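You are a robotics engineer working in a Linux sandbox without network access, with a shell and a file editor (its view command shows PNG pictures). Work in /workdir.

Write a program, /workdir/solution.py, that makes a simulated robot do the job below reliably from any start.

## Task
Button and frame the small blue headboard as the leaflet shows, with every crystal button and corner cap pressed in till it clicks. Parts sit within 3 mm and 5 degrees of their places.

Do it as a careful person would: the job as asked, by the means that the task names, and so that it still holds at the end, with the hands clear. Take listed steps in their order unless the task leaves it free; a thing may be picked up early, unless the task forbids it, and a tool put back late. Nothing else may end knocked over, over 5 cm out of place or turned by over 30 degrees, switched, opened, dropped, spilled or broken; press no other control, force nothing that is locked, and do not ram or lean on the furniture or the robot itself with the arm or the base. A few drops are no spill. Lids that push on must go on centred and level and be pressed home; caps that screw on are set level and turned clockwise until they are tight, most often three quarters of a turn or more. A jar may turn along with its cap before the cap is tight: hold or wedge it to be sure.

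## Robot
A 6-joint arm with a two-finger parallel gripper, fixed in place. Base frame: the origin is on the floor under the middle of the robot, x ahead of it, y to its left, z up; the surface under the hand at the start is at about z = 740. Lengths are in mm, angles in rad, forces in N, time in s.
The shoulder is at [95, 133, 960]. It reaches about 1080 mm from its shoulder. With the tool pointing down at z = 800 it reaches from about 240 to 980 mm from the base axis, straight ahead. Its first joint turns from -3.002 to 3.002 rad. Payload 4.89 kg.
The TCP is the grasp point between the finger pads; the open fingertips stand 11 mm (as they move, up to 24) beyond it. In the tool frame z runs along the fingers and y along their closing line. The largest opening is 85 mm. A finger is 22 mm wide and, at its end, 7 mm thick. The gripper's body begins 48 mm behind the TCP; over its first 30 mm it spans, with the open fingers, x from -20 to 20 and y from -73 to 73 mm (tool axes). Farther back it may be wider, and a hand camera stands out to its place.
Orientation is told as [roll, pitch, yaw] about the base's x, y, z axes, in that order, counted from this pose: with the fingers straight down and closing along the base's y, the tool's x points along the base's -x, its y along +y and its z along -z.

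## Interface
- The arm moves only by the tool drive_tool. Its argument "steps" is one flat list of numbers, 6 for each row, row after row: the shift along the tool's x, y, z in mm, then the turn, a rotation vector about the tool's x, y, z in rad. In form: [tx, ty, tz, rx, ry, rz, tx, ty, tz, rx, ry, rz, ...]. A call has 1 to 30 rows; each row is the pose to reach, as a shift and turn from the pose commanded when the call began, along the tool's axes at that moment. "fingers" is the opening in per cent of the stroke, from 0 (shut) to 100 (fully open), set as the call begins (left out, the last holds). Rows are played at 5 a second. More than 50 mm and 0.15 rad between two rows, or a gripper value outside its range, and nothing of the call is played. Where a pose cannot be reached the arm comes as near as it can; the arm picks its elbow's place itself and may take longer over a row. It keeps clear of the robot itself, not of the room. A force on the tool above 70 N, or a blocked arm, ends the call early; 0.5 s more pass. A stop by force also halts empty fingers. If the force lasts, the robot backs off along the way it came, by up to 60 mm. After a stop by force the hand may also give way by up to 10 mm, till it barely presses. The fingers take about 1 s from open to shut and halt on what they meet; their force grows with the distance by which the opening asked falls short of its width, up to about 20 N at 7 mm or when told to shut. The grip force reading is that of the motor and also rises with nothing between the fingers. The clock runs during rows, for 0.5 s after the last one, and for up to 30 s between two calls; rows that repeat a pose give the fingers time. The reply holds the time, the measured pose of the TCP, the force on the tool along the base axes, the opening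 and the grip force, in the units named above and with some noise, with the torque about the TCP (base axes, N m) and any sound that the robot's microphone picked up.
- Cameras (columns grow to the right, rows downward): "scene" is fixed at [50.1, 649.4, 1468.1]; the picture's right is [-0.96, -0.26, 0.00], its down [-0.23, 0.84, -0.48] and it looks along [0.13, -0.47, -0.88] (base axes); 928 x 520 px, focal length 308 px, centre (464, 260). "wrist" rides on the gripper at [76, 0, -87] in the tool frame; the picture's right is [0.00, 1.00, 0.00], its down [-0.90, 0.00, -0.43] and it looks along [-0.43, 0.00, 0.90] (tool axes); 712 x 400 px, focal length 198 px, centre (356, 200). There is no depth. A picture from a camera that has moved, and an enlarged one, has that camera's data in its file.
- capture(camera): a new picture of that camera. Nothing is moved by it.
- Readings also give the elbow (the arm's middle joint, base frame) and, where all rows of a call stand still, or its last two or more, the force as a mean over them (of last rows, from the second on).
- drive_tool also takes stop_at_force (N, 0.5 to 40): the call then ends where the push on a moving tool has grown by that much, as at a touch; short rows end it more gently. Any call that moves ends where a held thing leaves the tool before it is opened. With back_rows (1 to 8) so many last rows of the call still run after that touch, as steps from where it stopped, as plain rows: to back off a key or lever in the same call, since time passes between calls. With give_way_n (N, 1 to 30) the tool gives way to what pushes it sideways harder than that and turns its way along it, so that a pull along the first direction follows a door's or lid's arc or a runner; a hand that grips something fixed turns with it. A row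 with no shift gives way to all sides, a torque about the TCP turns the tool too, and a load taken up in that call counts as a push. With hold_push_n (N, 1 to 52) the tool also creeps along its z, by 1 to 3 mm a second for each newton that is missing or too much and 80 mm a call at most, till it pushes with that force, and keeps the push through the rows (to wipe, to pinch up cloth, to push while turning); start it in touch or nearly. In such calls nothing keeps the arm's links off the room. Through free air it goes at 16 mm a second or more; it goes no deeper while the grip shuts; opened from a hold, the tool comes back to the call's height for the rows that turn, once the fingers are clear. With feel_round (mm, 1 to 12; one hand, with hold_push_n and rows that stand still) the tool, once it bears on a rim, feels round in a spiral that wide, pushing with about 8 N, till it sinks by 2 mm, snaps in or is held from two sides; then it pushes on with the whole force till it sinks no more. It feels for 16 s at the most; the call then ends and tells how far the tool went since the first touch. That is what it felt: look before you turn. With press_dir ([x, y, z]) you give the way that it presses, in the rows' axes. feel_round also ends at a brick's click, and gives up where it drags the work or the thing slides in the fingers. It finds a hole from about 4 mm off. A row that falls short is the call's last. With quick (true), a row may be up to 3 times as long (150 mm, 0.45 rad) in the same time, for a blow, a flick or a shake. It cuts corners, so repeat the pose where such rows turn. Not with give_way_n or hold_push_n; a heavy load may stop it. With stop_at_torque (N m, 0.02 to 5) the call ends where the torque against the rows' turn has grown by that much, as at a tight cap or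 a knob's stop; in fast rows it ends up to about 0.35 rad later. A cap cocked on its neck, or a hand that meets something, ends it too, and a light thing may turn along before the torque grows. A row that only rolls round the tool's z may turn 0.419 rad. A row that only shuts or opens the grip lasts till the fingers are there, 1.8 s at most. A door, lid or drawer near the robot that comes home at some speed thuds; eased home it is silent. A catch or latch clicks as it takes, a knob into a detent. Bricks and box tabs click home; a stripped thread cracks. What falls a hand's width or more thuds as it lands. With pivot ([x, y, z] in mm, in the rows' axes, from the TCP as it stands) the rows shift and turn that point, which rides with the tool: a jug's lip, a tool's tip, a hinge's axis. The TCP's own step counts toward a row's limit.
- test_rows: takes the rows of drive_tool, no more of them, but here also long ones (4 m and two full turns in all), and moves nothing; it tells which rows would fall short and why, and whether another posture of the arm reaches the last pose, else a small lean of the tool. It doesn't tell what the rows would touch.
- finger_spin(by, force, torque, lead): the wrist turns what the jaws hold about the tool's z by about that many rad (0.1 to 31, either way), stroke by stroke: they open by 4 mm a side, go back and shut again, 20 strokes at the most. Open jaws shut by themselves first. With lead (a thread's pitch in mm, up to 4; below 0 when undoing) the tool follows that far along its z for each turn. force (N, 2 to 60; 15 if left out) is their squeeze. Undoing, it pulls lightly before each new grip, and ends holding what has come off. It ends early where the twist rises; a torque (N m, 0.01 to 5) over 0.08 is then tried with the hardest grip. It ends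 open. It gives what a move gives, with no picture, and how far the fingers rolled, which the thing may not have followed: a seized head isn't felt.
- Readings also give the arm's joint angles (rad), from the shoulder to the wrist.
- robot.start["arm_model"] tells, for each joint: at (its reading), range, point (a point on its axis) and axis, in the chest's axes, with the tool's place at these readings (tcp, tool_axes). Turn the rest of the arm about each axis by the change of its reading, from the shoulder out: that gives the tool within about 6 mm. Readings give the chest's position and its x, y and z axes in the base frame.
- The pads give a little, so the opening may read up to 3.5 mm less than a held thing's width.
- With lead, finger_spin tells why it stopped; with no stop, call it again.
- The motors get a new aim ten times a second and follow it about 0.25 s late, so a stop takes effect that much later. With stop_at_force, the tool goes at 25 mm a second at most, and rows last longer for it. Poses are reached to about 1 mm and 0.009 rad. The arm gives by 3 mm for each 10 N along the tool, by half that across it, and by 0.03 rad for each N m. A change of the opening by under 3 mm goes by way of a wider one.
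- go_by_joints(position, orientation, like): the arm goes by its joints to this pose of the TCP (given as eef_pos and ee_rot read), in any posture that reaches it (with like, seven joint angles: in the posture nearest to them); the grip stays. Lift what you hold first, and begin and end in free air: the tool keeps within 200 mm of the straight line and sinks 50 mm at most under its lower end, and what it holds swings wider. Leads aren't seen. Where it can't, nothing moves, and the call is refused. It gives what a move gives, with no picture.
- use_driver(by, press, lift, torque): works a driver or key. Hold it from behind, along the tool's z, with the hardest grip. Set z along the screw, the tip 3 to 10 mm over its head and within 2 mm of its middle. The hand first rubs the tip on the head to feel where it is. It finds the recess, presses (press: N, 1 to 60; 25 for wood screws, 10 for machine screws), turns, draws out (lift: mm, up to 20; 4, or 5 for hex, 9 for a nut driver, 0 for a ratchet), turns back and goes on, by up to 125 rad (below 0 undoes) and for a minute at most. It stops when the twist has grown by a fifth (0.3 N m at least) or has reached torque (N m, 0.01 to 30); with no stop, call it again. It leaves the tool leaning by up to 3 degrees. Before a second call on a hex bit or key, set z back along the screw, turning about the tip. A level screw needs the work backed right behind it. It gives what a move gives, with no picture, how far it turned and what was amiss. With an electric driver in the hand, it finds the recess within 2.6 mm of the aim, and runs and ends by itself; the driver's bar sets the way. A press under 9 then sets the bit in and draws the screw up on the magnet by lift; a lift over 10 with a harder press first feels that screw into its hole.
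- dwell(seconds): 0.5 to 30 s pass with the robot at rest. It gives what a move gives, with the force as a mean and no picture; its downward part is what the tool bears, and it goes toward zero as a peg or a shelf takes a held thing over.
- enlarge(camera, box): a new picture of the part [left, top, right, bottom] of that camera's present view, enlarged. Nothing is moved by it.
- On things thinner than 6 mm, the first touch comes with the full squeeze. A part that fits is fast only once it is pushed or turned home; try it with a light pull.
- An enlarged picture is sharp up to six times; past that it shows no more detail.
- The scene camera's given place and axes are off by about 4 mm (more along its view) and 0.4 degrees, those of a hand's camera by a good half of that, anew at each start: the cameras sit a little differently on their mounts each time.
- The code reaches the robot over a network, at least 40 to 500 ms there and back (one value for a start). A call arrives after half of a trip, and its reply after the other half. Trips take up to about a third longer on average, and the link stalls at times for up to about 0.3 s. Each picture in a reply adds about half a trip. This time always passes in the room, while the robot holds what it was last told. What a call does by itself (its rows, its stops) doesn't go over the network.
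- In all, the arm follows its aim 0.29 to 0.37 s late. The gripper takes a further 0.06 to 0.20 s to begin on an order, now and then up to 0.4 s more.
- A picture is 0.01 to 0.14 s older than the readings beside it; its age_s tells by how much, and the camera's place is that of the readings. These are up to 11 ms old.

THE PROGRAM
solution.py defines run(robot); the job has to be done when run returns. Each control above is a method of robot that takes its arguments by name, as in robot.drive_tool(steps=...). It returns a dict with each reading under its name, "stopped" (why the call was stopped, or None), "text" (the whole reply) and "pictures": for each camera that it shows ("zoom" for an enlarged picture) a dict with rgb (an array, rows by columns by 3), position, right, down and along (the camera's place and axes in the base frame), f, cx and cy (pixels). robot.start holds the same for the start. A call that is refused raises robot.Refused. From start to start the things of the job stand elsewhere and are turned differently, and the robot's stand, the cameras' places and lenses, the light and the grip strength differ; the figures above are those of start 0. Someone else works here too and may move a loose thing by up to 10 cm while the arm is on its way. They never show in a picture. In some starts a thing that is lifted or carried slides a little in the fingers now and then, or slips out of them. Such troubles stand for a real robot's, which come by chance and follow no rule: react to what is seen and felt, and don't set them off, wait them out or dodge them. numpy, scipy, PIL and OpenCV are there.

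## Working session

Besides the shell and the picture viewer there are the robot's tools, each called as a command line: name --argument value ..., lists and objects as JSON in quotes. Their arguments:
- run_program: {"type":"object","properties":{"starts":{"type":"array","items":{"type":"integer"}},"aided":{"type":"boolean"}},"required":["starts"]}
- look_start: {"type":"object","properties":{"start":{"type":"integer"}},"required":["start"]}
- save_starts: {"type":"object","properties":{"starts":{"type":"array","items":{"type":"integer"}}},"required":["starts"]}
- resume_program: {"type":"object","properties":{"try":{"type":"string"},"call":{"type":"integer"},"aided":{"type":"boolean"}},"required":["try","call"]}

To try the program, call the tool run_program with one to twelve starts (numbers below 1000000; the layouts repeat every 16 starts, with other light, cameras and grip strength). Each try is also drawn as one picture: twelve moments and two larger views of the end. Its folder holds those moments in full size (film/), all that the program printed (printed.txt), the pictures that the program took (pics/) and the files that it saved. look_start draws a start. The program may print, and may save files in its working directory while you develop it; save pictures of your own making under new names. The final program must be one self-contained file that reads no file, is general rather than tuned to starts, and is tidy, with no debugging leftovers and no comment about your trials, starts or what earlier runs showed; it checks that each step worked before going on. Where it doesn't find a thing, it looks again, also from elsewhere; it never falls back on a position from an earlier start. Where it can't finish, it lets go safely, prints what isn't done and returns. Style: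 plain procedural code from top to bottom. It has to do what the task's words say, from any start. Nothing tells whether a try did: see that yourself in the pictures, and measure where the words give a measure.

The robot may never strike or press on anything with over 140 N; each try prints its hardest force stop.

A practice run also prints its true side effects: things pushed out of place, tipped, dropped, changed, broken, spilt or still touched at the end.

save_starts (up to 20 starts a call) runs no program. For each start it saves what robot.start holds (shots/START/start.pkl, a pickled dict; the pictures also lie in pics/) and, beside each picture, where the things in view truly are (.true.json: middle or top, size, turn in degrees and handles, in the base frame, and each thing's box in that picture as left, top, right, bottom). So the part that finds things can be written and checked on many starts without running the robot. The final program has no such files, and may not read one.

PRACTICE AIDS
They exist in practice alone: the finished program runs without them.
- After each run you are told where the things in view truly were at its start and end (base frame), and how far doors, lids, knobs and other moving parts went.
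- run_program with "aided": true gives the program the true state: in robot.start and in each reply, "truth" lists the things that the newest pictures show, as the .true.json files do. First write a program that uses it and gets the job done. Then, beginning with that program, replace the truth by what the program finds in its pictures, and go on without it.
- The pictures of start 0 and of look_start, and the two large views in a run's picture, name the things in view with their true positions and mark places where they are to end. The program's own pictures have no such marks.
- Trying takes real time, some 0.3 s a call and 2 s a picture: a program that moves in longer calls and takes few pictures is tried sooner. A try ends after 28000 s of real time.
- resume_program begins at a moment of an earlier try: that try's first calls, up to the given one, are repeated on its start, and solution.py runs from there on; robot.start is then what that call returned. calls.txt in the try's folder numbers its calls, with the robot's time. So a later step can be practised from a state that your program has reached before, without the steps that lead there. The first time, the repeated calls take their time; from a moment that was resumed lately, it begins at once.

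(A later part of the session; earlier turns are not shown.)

```bash
cd /workdir && sed -n 130,165p runs/010_start1/printed.txt | cut -c1-170; echo ======; grep -n "JOB\|SURVEY\|NOT ARR\|SLIP\|HEARD\|STOP\|insert\|travel" runs/010_start7/printed.txt | cut -c1-150 | head -80
```

```text
  insert (0, 0) height 2.3 stop 2.0 [ 0.1 -3.2  2. ] False False lean 1.0
  seated 0.86 [0. 0. 2.]
  press 14 height 0.0 [0.1 0.2 0.7] True True
JOB 10 long rail 728.0
 look 411 [443.  32.] lon [443  32] t0 m0.92 e[-0.6 -0.6 -0. ]
  grasp ('direct', 'lean 0 T 0 open 40 room 13.9')
  down [ 0.2  0.2 -0.4] [ 0.7 -0.1  0.5] False
  grip 27.7 [-0.2 -0.5  0.9]
  insert (0, 0) height 4.1 stop 4.0 [1.2 1.9 0.5] False False lean 0.0
  press 8 height -0.6 [-0.4  0.1  0.6] True False
JOB 11 long rail 777.8
 look 437 [366.  55.] lon [366  54] t0 m0.95 e[-1.7 -0.8 -0. ]
  grasp ('direct', 'lean 0 T 0 open 40 room 12.9')
  down [ 0.2 -0.1 -0.6] [ 0.3 -0.1  0.6] False
  grip 27.9 [0.3 0.3 0.6]
  insert (0, 0) height 29.3 stop 3.0 [ 1.6 -0.1 -0.7] True False lean 0.0
  press 8 height -0.6 [ 0.7 -0.8  1.9] True False
JOB 12 short rail 830.2
 look 466 [222.  37.] sho [222  36] t0 m0.97 e[-0.9 -1.2 -0. ]
  grasp ('direct', 'lean 0 T 0 open 40 room 8.2')
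  down [ 0.3  0.3 -0.2] [ 0.3 -0.1  0.1] False
  grip 28.0 [-0.6  0.   2.1]
  insert (0, 0) height 17.4 stop 4.0 [-0.1  0.   0.6] True False lean 0.0
  press 8 height -0.6 [ 0.2 -0.2  0.6] True False
JOB 13 short rail 880.9
 look 494 [306.  95.] sho [306  95] t0 m0.94 e[-0.9 -0.2 -0. ]
  grasp ('direct', 'lean 0 T 0 open 40 room 13.9')
  down [0.  0.3 0.3] [ 1.   0.5 -0.3] False
  grip 28.0 [ 0.1 -0.8  0.5]
  insert (0, 0) height 4.0 stop 4.0 [-0.9  2.   0.4] False False lean 0.0
  press 8 height -0.8 [ 0.3  1.6 -0.1] True False
JOB 14 cap 928.1
 look 521 [-283. -145.] cap [-283 -145] t0 m0.98 FALSE
  grasp ('direct', 'lean 0 T 0 open 34 room 4.1')
  hover 0.96 [-0.2 -0.5 -0.1]
  down [ 0.  -0.1 -0.1] [0.5 0.5 0.6] False
======
3:SURVEY call 36 table [-595. -225.] [595. 295.] holder [-335.   47.] leaflet [ -0. 214.]
25:JOB 0 amber button 54.0
32:  insert (0, 0) height 9.5 stop 0.0 [-0.1  2.1 -0.9] True False lean 0.0
34:  insert (0, 0) height 2.1 stop 1.0 [0.2 0.5 0.1] True False lean 0.0
37:JOB 1 amber button 145.3
38:NOT ARRIVED [ 3.6 -2.6  3. ] None [0.876, 1.007, 0.0, 0.735, 1.742, 1.574, 0.089]
45:  insert (0, 0) height 2.4 stop 0.0 [ 0.6  1.3 -1. ] True False lean 1.0
48:JOB 2 amber button 198.0
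55:  insert (0, 0) height 2.6 stop 2.0 [-2.7  0.2 -0.2] False False lean 1.0
58:JOB 3 amber button 243.5
61:NOT ARRIVED [ 1.6  5.2 -3.7] None [0.641, 0.127, 0.0, 1.677, 1.805, 1.574, -0.154]
62:NOT ARRIVED [ 0.2 -4.1 -5.1] None [0.168, 0.888, 0.0, 0.546, 1.531, 1.559, -0.62]
63:NOT ARRIVED [ 1.7 -2.9 -4.7] None [-0.171, 1.049, 0.0, 0.525, 2.121, 1.506, -0.942]
64:SURVEY call 185 table [-595. -225.] [595. 295.] holder [-335.   46.] leaflet [ -0. 214.]
90:NOT ARRIVED [-4.3 -2.4 -3.1] None [0.175, 0.438, 0.0, 1.927, 2.358, 1.564, 0.175]
92:NOT ARRIVED [ 2.9  4.2 -1.7] None [0.555, 0.244, 0.0, 2.211, 2.457, 1.571, 0.288]
100:  insert (0, 0) height 1.8 stop 1.0 [-0.3 -1.5  0.5] False False lean 1.0
103:JOB 4 clear button 444.2
110:  insert (0, 0) height 1.4 stop 1.0 [0.7 1.  1.1] False False lean 4.0
113:JOB 5 clear button 497.0
114:NOT ARRIVED [-1.  -1.7 -5. ] None [1.023, 0.38, 0.0, 1.838, 2.217, 1.571, 0.237]
121:  insert (0, 0) height 2.1 stop 2.0 [-1.   0.   0.5] False False lean 1.0
124:JOB 6 clear button 548.0
132:  insert (0, 0) height 3.1 stop 1.0 [-0.9 -0.5  2. ] False False lean 2.0
135:JOB 7 clear button 611.7
143:  insert (0, 0) height 10.9 stop 2.0 [-1.  -2.1 -0.7] True False lean 1.0
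145:  insert (0, 0) height 3.2 stop 2.0 [0.5 2.4 2.8] False False lean 2.0
148:JOB 8 clear button 683.7
152:NOT ARRIVED [-3.7 -5.2  2.2] None [0.325, 0.134, 0.0, 2.34, 2.475, 1.571, -0.208]
155:NOT ARRIVED [-1.2 -2.4 -4.9] None [0.328, 0.161, 0.0, 2.337, 2.494, 1.569, -1.508]
158:NOT ARRIVED [ 4.1  2.5 -2.5] None [0.117, 0.012, 0.0, 2.325, 2.339, 1.566, 0.532]
165:  insert (0, 0) height 2.1 stop 1.0 [-1.4 -1.1  0.4] False False lean 0.0
168:JOB 9 clear button 798.7
169:NOT ARRIVED [-4.6 -0.3 -2. ] None [-0.192, 0.4, 0.0, 1.321, 1.719, 1.567, -0.981]
170:NOT ARRIVED [-6.5  2.3 -1.4] None [0.571, 0.555, 0.0, 1.086, 1.639, 1.573, -0.22]
171:SURVEY call 518 table [-595. -225.] [595. 295.] holder [-335.   46.] leaflet [ -0. 214.]
188:NOT ARRIVED [0.6 4.3 3.6] None [0.435, 0.382, 0.0, 1.791, 2.176, 1.567, -0.351]
189:NOT ARRIVED [-0.5 -4.8 -3. ] None [0.41, 0.22, 0.0, 2.039, 2.255, 1.573, -1.278]
196:  insert (0, 0) height -0.1 stop 0.0 [2.7 3.3 0.4] False False lean 2.0
199:JOB 10 long rail 922.5
202:NOT ARRIVED [0.2 1.4 8.6] None [-0.283, 1.08, 0.0, 0.527, 1.613, 1.576, -0.85]
207:  insert (0, 0) height 29.1 stop 6.0 [0.8 0.8 1. ] True False lean 10.0
210:NOT ARRIVED [-0.1 -2.8 -4.3] None [0.038, 0.431, 0.0, 1.281, 1.71, 1.576, -0.752]
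211:NOT ARRIVED [0.5 3.2 5.3] None [0.225, 0.86, 0.0, 0.59, 1.593, 1.552, -0.559]
212:NOT ARRIVED [-2.6  1.5  5.9] None [0.709, 0.202, 0.0, 1.562, 1.763, 1.573, -0.072]
213:SURVEY call 628 table [-595. -225.] [595. 295.] holder [-335.   45.] leaflet [ -0. 214.]
225:NOT ARRIVED [ 5.  -0.5  1.3] None [0.028, 1.192, 0.0, 0.435, 1.974, 1.534, -0.726]
230:  insert (0, 0) height 46.4 stop 4.0 [-0.7 -0.8  1.3] True False lean 1.0
231:  insert (1.3, 0) height 46.3 stop 4.0 [-0.8 -0.9  1. ] True False lean 1.0
232:  insert (-1.3, 0) height 46.2 stop 4.0 [ 1.  -0.5  1.1] True False lean 1.0
233:  insert (2.8, 0) height 46.0 stop 4.0 [-0.9 -0.1  0.8] True False lean 1.0
234:  insert (-2.8, 0) height 45.0 stop 4.0 [-0.3  0.1  0.6] True False lean 1.0
235:  insert (4.5, 0) height 45.1 stop 4.0 [1.7 0.  0.6] True False lean 1.0
236:  insert (-4.5, 0) height 44.9 stop 4.0 [ 1.  -0.6  0.8] True False lean 1.0
242:  insert (0, 0) height 46.4 stop 4.0 [-0.8  1.4  1.4] True False lean 0.0
243:  insert (1.3, 0) height 46.1 stop 4.0 [-0.6 -0.9  1.2] True False lean 0.0
244:  insert (-1.3, 0) height 46.1 stop 4.0 [0.3 0.5 0.3] True False lean 0.0
245:  insert (2.8, 0) height 45.3 stop 4.0 [1.  1.2 0.3] True False lean 0.0
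246:  insert (-2.8, 0) height 44.7 stop 4.0 [-0.5  0.4  0.8] True False lean 0.0
247:  insert (4.5, 0) height 44.4 stop 4.0 [-0.7 -0.2  0.3] True False lean 0.0
248:  insert (-4.5, 0) height 44.4 stop 4.0 [0.  0.8 1.1] True False lean 0.0
250:NOT ARRIVED [-6.2 -0.8 -0.9] None [0.017, 1.068, 0.0, 0.545, 1.609, 1.571, -1.035]
253:NOT ARRIVED [ 6.1 -5.2 -0.2] None [-0.218, 1.033, 0.0, 0.764, 1.559, 1.489, -1.274]
256:NOT ARRIVED [-5.1 -2.6 -2.3] None [-0.211, 0.953, 0.0, 0.894, 1.648, 1.508, -1.251]
257:NOT ARRIVED [5.  2.3 1.3] None [-0.267, 0.686, 0.0, 1.22, 1.904, 1.564, -1.307]
262:NOT ARRIVED [-0.2 -2.8  5. ] None [0.323, 0.709, 0.0, 1.389, 2.121, 1.613, 1.107]
268:  insert (0, 0) height 26.4 stop 4.0 [ 0.2 -0.3 -1.4] True False lean 1.0
270:JOB 11 long rail 1363.4
271:NOT ARRIVED [-1.1  0.4 -5. ] None [1.161, 0.274, 0.0, 1.501, 1.772, 1.578, 0.374]
272:SURVEY call 863 table [-595. -225.] [595. 295.] holder [-335.   46.] leaflet [ -0. 214.]
281:NOT ARRIVED [4.1 2.5 1.3] None [-0.03, 0.419, 0.0, 1.286, 1.702, 1.574, -0.815]
282:NOT ARRIVED [-4.1  0.9  3.4] None [0.641, 0.106, 0.0, 1.681, 1.789, 1.574, -0.145]
283:NOT ARRIVED [-3.1 -3.6 -1.9] None [0.949, 0.803, 0.0, 0.681, 1.531, 1.559, 0.159]
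284:SURVEY call 884 table [-595. -225.] [595. 295.] holder [-335.   46.] leaflet [ -0. 214.]
290:NOT ARRIVED [-4.4  1.4  2.3] None [0.869, 0.623, 0.0, 0.967, 1.593, 1.569, 0.079]
291:NOT ARRIVED [ 3.4 -3.3  2.3] None [0.894, 0.031, 0.0, 1.765, 1.799, 1.571, 0.112]
292:NOT ARRIVED [-2.6  3.5 -3.4] None [0.569, 0.564, 0.0, 1.077, 1.641, 1.573, -0.218]
293:SURVEY call 905 table [-595. -225.] [595. 295.] holder [-335.   46.] leaflet [ -0. 214.]
303:NOT ARRIVED [-5.1 -1.9 -2.8] None [-0.129, 1.016, 0.0, 0.585, 2.149, 1.504, -0.897]
304:NOT ARRIVED [ 5.  -3.1  0.9] None [0.037, 0.445, 0.0, 1.246, 1.684, 1.576, -0.747]
```

```bash
cd /workdir && sed -n '3,36p;58,102p;199,283p' runs/010_start7/printed.txt | grep -v "NOT ARR" | cut -c1-150
```

```text
SURVEY call 36 table [-595. -225.] [595. 295.] holder [-335.   47.] leaflet [ -0. 214.]
    lon [505  10] t0 m0.87 e[ 2.   0.1 -0.1] g0.00
    lon [373  65] t0 m0.86 e[ 0.8 -0.3 -0.1] g0.00
    sho [310 -72] t0 m0.86 e[ 1.2  0.3 -0.1] g0.00
    sho [237  15] t0 m0.85 e[ 1.6 -0.1 -0.1] g0.00
    cap [-504  129] t0 m1.00 e[1.5 0.2 1. ] g0.34
    cap [-441 -116] t0 m0.96 FALSE g0.30
    ambut [-86 171] t0 m0.75 e[1.1 0.  0. ] g0.19
    ambut [-356  182] t0 m0.73 e[1.3 0.1 0.5] g0.20
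    clbut [-394  -51] t0 m0.72 e[ 1.2 -0.2  0.5] g0.24
    ambut [-198  -48] t0 m0.70 e[0.4 0.2 0.5] g0.31
    clbut [-299  -85] t0 m0.69 e[ 0.6 -0.3 -0.5] g0.20
    clbut [-363 -180] t0 m0.69 e[ 2.  -0.3  2. ] g0.22
    clbut [-407 -122] t0 m0.67 e[ 1.2 -0.8  1.5] g0.16
    cap [-390 -175] t180 m0.61 FALSE g0.28
    clbut [-152 -167] t0 m0.61 e[ 1.7 -0.6  0. ] g0.17
    clbut [-279  181] t0 m0.60 e[ 1.4  0.2 -1. ] g0.18
    cap [-333 -190] t180 m0.55 WRONG(corner t0 [ 2.7 -0.  -1. ]) g0.33
    clbut [-67 -58] t22 m0.39 FALSE g0.10
    ?but [-613  199] t89 m0.34 FALSE g0.07
    clbut [ 66 -57] t31 m0.33 FALSE g0.08
    clbut [  0 -58] t50 m0.30 FALSE g0.13
JOB 0 amber button 54.0
 look 40 [-86. 171.] ambut [-86 171] t0 m0.88 e[ 1.1  0.  -1. ]
  grasp ('direct', 'lean 0 T 0 open 42 room 16.6')
  hover 0.8 [-0.   0.3  0. ]
  down [ 1.1  0.1 -0.3] [0.3 0.5 0.3] False
  grip 29.4 [ 1.1 -0.2 -1.4]
  hold 59 0.84 [-0.5 -0.9  0.9] [ 0.1 -0.  -0. ] socket [-0.1 -0.2] [-1 56] t0 m0.84 e[ 1.2  0.3 -1.3]
  insert (0, 0) height 9.5 stop 0.0 [-0.1  2.1 -0.9] True False lean 0.0
  hold 67 0.85 [ 0.5  0.3 -1. ] [0. 0. 0.] socket [ 0.  -0.2] [ 0 54] t0 m0.85 e[1.1 0.  0.1]
  insert (0, 0) height 2.1 stop 1.0 [0.2 0.5 0.1] True False lean 0.0
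  seated 0.84 [ 0.1 -0.2  0.5]
  press 14 height -0.1 [ 0.  -0.7  0.5] True True
JOB 3 amber button 243.5
 look 158 [ -0. -58.] 
 look 164 [-613.  199.] 
SURVEY call 185 table [-595. -225.] [595. 295.] holder [-335.   46.] leaflet [ -0. 214.]
    sho [237  15] t2 m0.94 e[ 1.3 -0.  -0.7] g0.00
    lon [373  66] t0 m0.87 e[ 1.4 -0.2 -0.1] g0.00
    lon [505   9] t0 m0.85 e[ 1.6 -0.2 -0.1] g0.00
    sho [311 -72] t0 m0.83 e[ 1.4  0.2 -0.1] g0.00
    cap [-440 -116] t0 m1.04 FALSE g0.28
    cap [-504  129] t0 m1.03 e[ 1.5  0.2 -1. ] g0.36
    cap [-387 -175] t0 m0.92 FALSE g0.27
    clbut [-394  -51] t0 m0.82 e[ 1.5 -0.5  0.5] g0.22
    ambut [-503   27] t0 m0.81 e[ 2.2  1.  -3. ] g0.08
    clbut [-408 -122] t0 m0.80 WRONG(clear  t0 [0.2 0.2 7. ]) g0.26
    clbut [-298  -85] t10 m0.78 e[ 2.8 -0.6  0.1] g0.25
    clbut [-279  181] t0 m0.64 e[ 1.7  0.4 -1. ] g0.22
    clbut [-153 -168] t9 m0.64 e[-1.  -0.6 -1.9] g0.20
    cap [-98  -5] t180 m0.49 FALSE g0.26
    clbut [-64 -62] t27 m0.40 FALSE g0.07
    clbut [-608  201] t22 m0.34 FALSE g0.07
    clbut [102  -2] t46 m0.33 FALSE g0.12
    clbut [ 68 -57] t45 m0.32 FALSE g0.14
    clbut [  2 -57] t37 m0.30 FALSE g0.11
 look 191 [  2. -57.] 
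 look 195 [-503.   27.] ambut [-502   25] t0 m0.76 e[ 1.4 -0.7  0.5]
  grasp ('direct', 'lean 0 T 0 open 42 room 18.1')
  hover 0.75 [0.5 0.3 0.2]
  down [ 0.3 -0.7  0.4] [ 0.5 -0.7 -0.4] False
  grip 29.7 [0.1 0.1 0.7]
  lay [-235. -125.] tilt 0.0 lean 0.0
  lay [-515. -145.] tilt 0.0 lean 0.0
 look 226 [-516. -144.] ambut [-515 -144] t0 m0.78 e[ 0.8 -0.2  0.5]
  grasp ('direct', 'lean 0 T 0 open 42 room 18.1')
  hover 0.74 [0.2 0.2 0.1]
  down [-0.1  0.5 -0. ] [0.3 0.4 0. ] False
  grip 29.6 [-0.1  0.2  0.5]
  hold 245 0.81 [-0.8 -0.   0.9] [ 0.6 -0.7  0. ] socket [-0.5 -0.7] [  0 -56] t0 m0.81 e[ 0.5 -0.1  0.3]
  insert (0, 0) height 1.8 stop 1.0 [-0.3 -1.5  0.5] False False lean 1.0
  seated 0.9 [-0.1 -0.2  0.8]
  press 14 height 0.1 [-1.   0.5  0.7] True True
JOB 10 long rail 922.5
 look 566 [-60.  84.] 
 look 572 [-112.   89.] 
 look 575 [505.  10.] lon [508  11] t1 m1.11 WRONG(long f t0 [ 5.  -0.9 -3.6])
  grasp ('direct', 'lean 10 T 9 open 40 room 7.9')
  down [ 0.3 -0.4  0.1] [ 0.3 -0.4  0. ] False
  grip 27.8 [-0.1 -1.  -0.2]
  insert (0, 0) height 29.1 stop 6.0 [0.8 0.8 1. ] True False lean 10.0
  press 8 height 31.9 [-0.3  0.4  3.3] True False
  press 16 height 31.8 [-1.7  0.6  4.3] True False
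SURVEY call 628 table [-595. -225.] [595. 295.] holder [-335.   45.] leaflet [ -0. 214.]
    sho [236  15] t3 m1.04 e[ 0.9  0.5 -1.2] g0.00
    lon [373  65] t0 m0.89 e[ 0.7 -0.4 -0.1] g0.00
    cap [-504  129] t0 m1.01 e[ 1.2 -0.1 -0.5] g0.30
    cap [-441 -116] t0 m0.98 FALSE g0.29
    clbut [ 60 -57] t0 m0.82 FALSE g0.19
    ambut [-55 136] t50 m0.39 FALSE g0.17
    clbut [62 15] t27 m0.38 FALSE g0.06
    clbut [ 70 -84] t50 m0.36 FALSE g0.05
    clbut [  4 -83] t45 m0.35 FALSE g0.05
    clbut [-61 -84] t47 m0.33 FALSE g0.06
 look 634 [-55. 136.] 
 look 637 [373.  65.] lon [373  65] t1 m1.04 e[ 0.2 -0.4 -3.1]
  grasp ('direct', 'lean 1 T 0 open 40 room 10.3')
  down [ 0.2 -0.3  0.1] [ 0.  -0.8 -0.2] False
  grip 28.0 [-0.4  0.3 -0.2]
  insert (0, 0) height 46.4 stop 4.0 [-0.7 -0.8  1.3] True False lean 1.0
  insert (1.3, 0) height 46.3 stop 4.0 [-0.8 -0.9  1. ] True False lean 1.0
  insert (-1.3, 0) height 46.2 stop 4.0 [ 1.  -0.5  1.1] True False lean 1.0
  insert (2.8, 0) height 46.0 stop 4.0 [-0.9 -0.1  0.8] True False lean 1.0
  insert (-2.8, 0) height 45.0 stop 4.0 [-0.3  0.1  0.6] True False lean 1.0
  insert (4.5, 0) height 45.1 stop 4.0 [1.7 0.  0.6] True False lean 1.0
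  insert (-4.5, 0) height 44.9 stop 4.0 [ 1.  -0.6  0.8] True False lean 1.0
  lay [345. -45.] tilt 0.0 lean 1.0
 look 707 [346. -46.] lon [348 -45] t14 m0.93 e[ 1.2 -0.7 -1.6]
  grasp ('direct', 'lean 13 T 0 open 40 room 24.3')
  down [-0.4  0.5 -0.1] [ 0.3 -0.2 -0.6] False
  grip 27.8 [ 0.9 -0.3  0.4]
  insert (0, 0) height 46.4 stop 4.0 [-0.8  1.4  1.4] True False lean 0.0
  insert (1.3, 0) height 46.1 stop 4.0 [-0.6 -0.9  1.2] True False lean 0.0
  insert (-1.3, 0) height 46.1 stop 4.0 [0.3 0.5 0.3] True False lean 0.0
  insert (2.8, 0) height 45.3 stop 4.0 [1.  1.2 0.3] True False lean 0.0
  insert (-2.8, 0) height 44.7 stop 4.0 [-0.5  0.4  0.8] True False lean 0.0
  insert (4.5, 0) height 44.4 stop 4.0 [-0.7 -0.2  0.3] True False lean 0.0
  insert (-4.5, 0) height 44.4 stop 4.0 [0.  0.8 1.1] True False lean 0.0
  lay [345. -45.] tilt 0.0 lean 0.0
 look 779 [346. -46.] lon [347 -45] t14 m0.95 WRONG(long f t14 [  0.8   0.1 -11. ])
  grasp ('direct', 'lean 14 T 1 open 40 room 15.2')
 look 784 [347. -45.] lon [347 -44] t12 m0.80 e[2.3 0.6 2. ]
  grasp ('direct', 'lean 11 T 2 open 40 room 29.4')
 look 788 [347. -44.] lon [347 -45] t14 m0.89 e[1.8 0.1 2.5]
  grasp ('direct', 'lean 14 T 2 open 40 room 28.7')
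  down [-1.  -0.6  0.7] [-0.1 -0.8 -0.4] False
  grip 27.9 [ 0.5  0.  -1.1]
  lay [345. -65.] tilt 0.0 lean 3.0
 look 813 [345. -65.] lon [347 -65] t12 m0.94 e[1.6 0.2 0.4]
  grasp ('direct', 'lean 12 T 0 open 40 room 25.9')
  down [-0.4 -0.2 -0.4] [ 0.3 -0.8  0.4] False
  grip 28.0 [ 0.   0.  -0.5]
  insert (0, 0) height 26.4 stop 4.0 [ 0.2 -0.3 -1.4] True False lean 1.0
  press 8 height -0.4 [-0.7  0.4 -0.3] True False
JOB 11 long rail 1363.4
SURVEY call 863 table [-595. -225.] [595. 295.] holder [-335.   46.] leaflet [ -0. 214.]
    sho [237  15] t0 m0.84 e[ 1.8 -0.2 -0.1] g0.00
    sho [308 -72] t0 m0.83 e[ 0.8 -0.3 -0.1] g0.00
    sho [156   1] t4 m0.53 FALSE g0.00
    cap [-334 -191] t0 m1.04 e[ 1.2 -0.5 -2.5] g0.29
    cap [-441 -116] t0 m1.02 FALSE g0.32
    cap [-504  129] t0 m1.01 e[ 1.2 -0.1  0.5] g0.33
    cap [-388 -175] t0 m0.97 FALSE g0.27
    ?but [-613  201] t92 m0.34 FALSE g0.06
```

View /workdir/runs/010_start7/film.png

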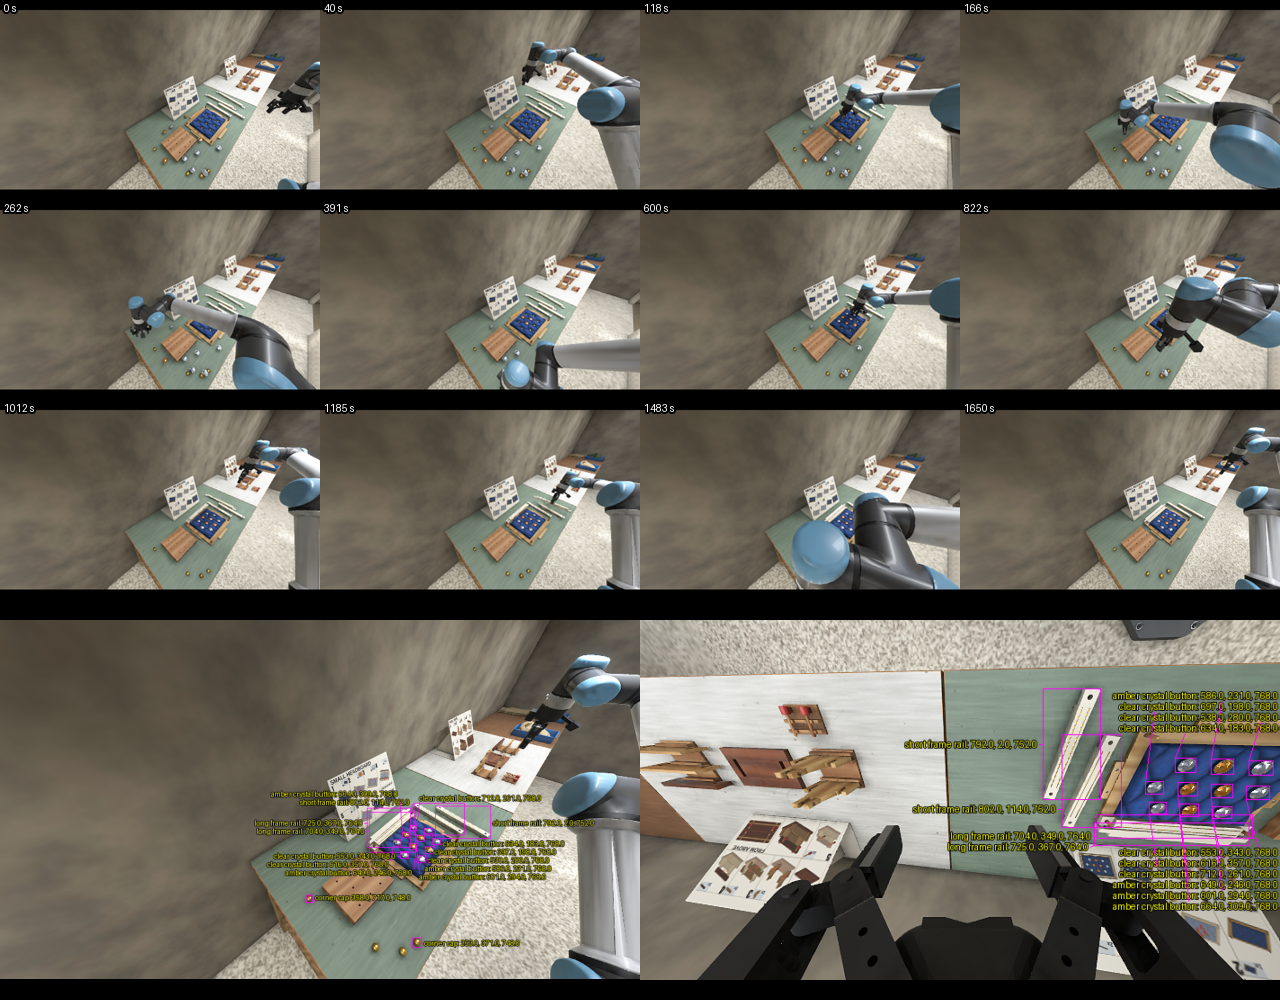

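```bash
cd /workdir && ls runs/010_start1 && ls runs/010_start1/pics | sed -n '1,12p' && ls runs/010_start1/pics | wc -l && sed -n '55,75p' runs/010_start1/calls.txt | cut -c1-200 && cat data.py dev.py viz.py && du -sh runs && df -h . | tail -1
```

```text
calls.txt
film
film.png
pics
printed.txt
solution.py
survey1.pkl
000_scene.json
000_scene.png
000_wrist.json
000_wrist.png
002_zoom.json
002_zoom.png
005_zoom.json
005_zoom.png
007_zoom.json
007_zoom.png
010_zoom.json
010_zoom.png
216
55 127.9 s enlarge
56 129.9 s drive_tool
57 131.1 s drive_tool
58 132.3 s drive_tool
59 133.6 s drive_tool
60 136.3 s drive_tool
61 138.4 s drive_tool
62 140.4 s drive_tool
63 141.9 s drive_tool
64 142.2 s enlarge
65 144.0 s drive_tool
66 145.2 s drive_tool
67 146.4 s drive_tool
68 147.7 s drive_tool
69 151.0 s drive_tool
70 153.1 s drive_tool
71 156.4 s drive_tool
72 156.8 s enlarge
73 159.1 s drive_tool
74 159.4 s enlarge
75 164.7 s drive_tool
import pickle, glob, numpy as np, dev, cv2
from types import SimpleNamespace
def load_run(d, s):
    D=pickle.load(open(d+'/data.pkl','rb'))
    files=sorted(glob.glob(d+'/pics/*zoom.png'))
    n=len(files)-len(D['log'])
    D['calib']=[s.remounted(s.as_view(dev.load(f)),D['err']) for f in files[:n]]
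    D['views']=[]
    for f,l in zip(files[n:],D['log']):
        v=s.remounted(s.as_view(dev.load(f)),D['err']); v.tool_p,v.tool_R,v.opening=l['p'],l['R'],l['opening']; v.tag=l['tag']; v.info=l['info']; v.file=f
        D['views'].append(v)
    return D
import numpy as np, cv2, json, pickle, glob, os
from PIL import Image
def load(png):
    d=json.load(open(png[:-4]+'.json'))
    p={k:(np.array(v,float) if isinstance(v,list) else v) for k,v in d.items()}
    p['rgb']=np.array(Image.open(png).convert('RGB'))
    return p
def project(pic,P):
    d=np.array(P,float)-pic['position']
    z=d@pic['along']
    return np.stack([pic['cx']+pic['f']*(d@pic['right'])/z,pic['cy']+pic['f']*(d@pic['down'])/z],-1)
def ortho(pic,o,ang,w,h,z,res=1.0):
    c,s=np.cos(ang),np.sin(ang)
    u,v=np.meshgrid((np.arange(w)-w/2)*res,-(np.arange(h)-h/2)*res)
    P=np.stack([o[0]+c*u-s*v,o[1]+s*u+c*v,np.full(u.shape,z)],-1)
    q=project(pic,P).astype(np.float32)
    return cv2.remap(pic['rgb'],q[...,0],q[...,1],cv2.INTER_LINEAR)
def save(a,n): Image.fromarray(a).save('/workdir/pics/'+n+'.png')
def grid(ims,cols):
    h=max(i.shape[0] for i in ims); w=max(i.shape[1] for i in ims)
    rows=(len(ims)+cols-1)//cols
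    W=np.zeros((rows*h,cols*w,3),np.uint8)
    for k,i in enumerate(ims):
        if i.ndim==2: i=np.dstack([i]*3)
        W[k//cols*h:k//cols*h+i.shape[0],k%cols*w:k%cols*w+i.shape[1]]=i
    return W
import numpy as np, cv2
def overlay(s,vw,fit,size=170,zoom=1.0,col=(255,0,255),im=None,centre=None):
    c=s.project(vw,fit.centre if centre is None else centre)
    M=np.array([[zoom,0,size/2-c[0]*zoom],[0,zoom,size/2-c[1]*zoom]])
    if im is None:
        im=cv2.warpAffine(vw.rgb,M,(size,size),flags=cv2.INTER_CUBIC).clip(0,255).astype(np.uint8)
    local,n,l=s.visible_edges(vw,fit.shape,fit.centre,fit.R)
    px=(vw.centre+vw.f*local[:,:2]/local[:,2:])*zoom+M[:,2]
    for p in px: cv2.circle(im,(int(p[0]*16),int(p[1]*16)),14,col,-1,cv2.LINE_AA,4)
    return im
def label(im,t,y=12):
    cv2.putText(im,t,(2,y),0,0.4,(0,0,0),3); cv2.putText(im,t,(2,y),0,0.4,(255,255,0)); return im
357M	runs
/dev/vda        252G  1.8G   80G   3% /
```

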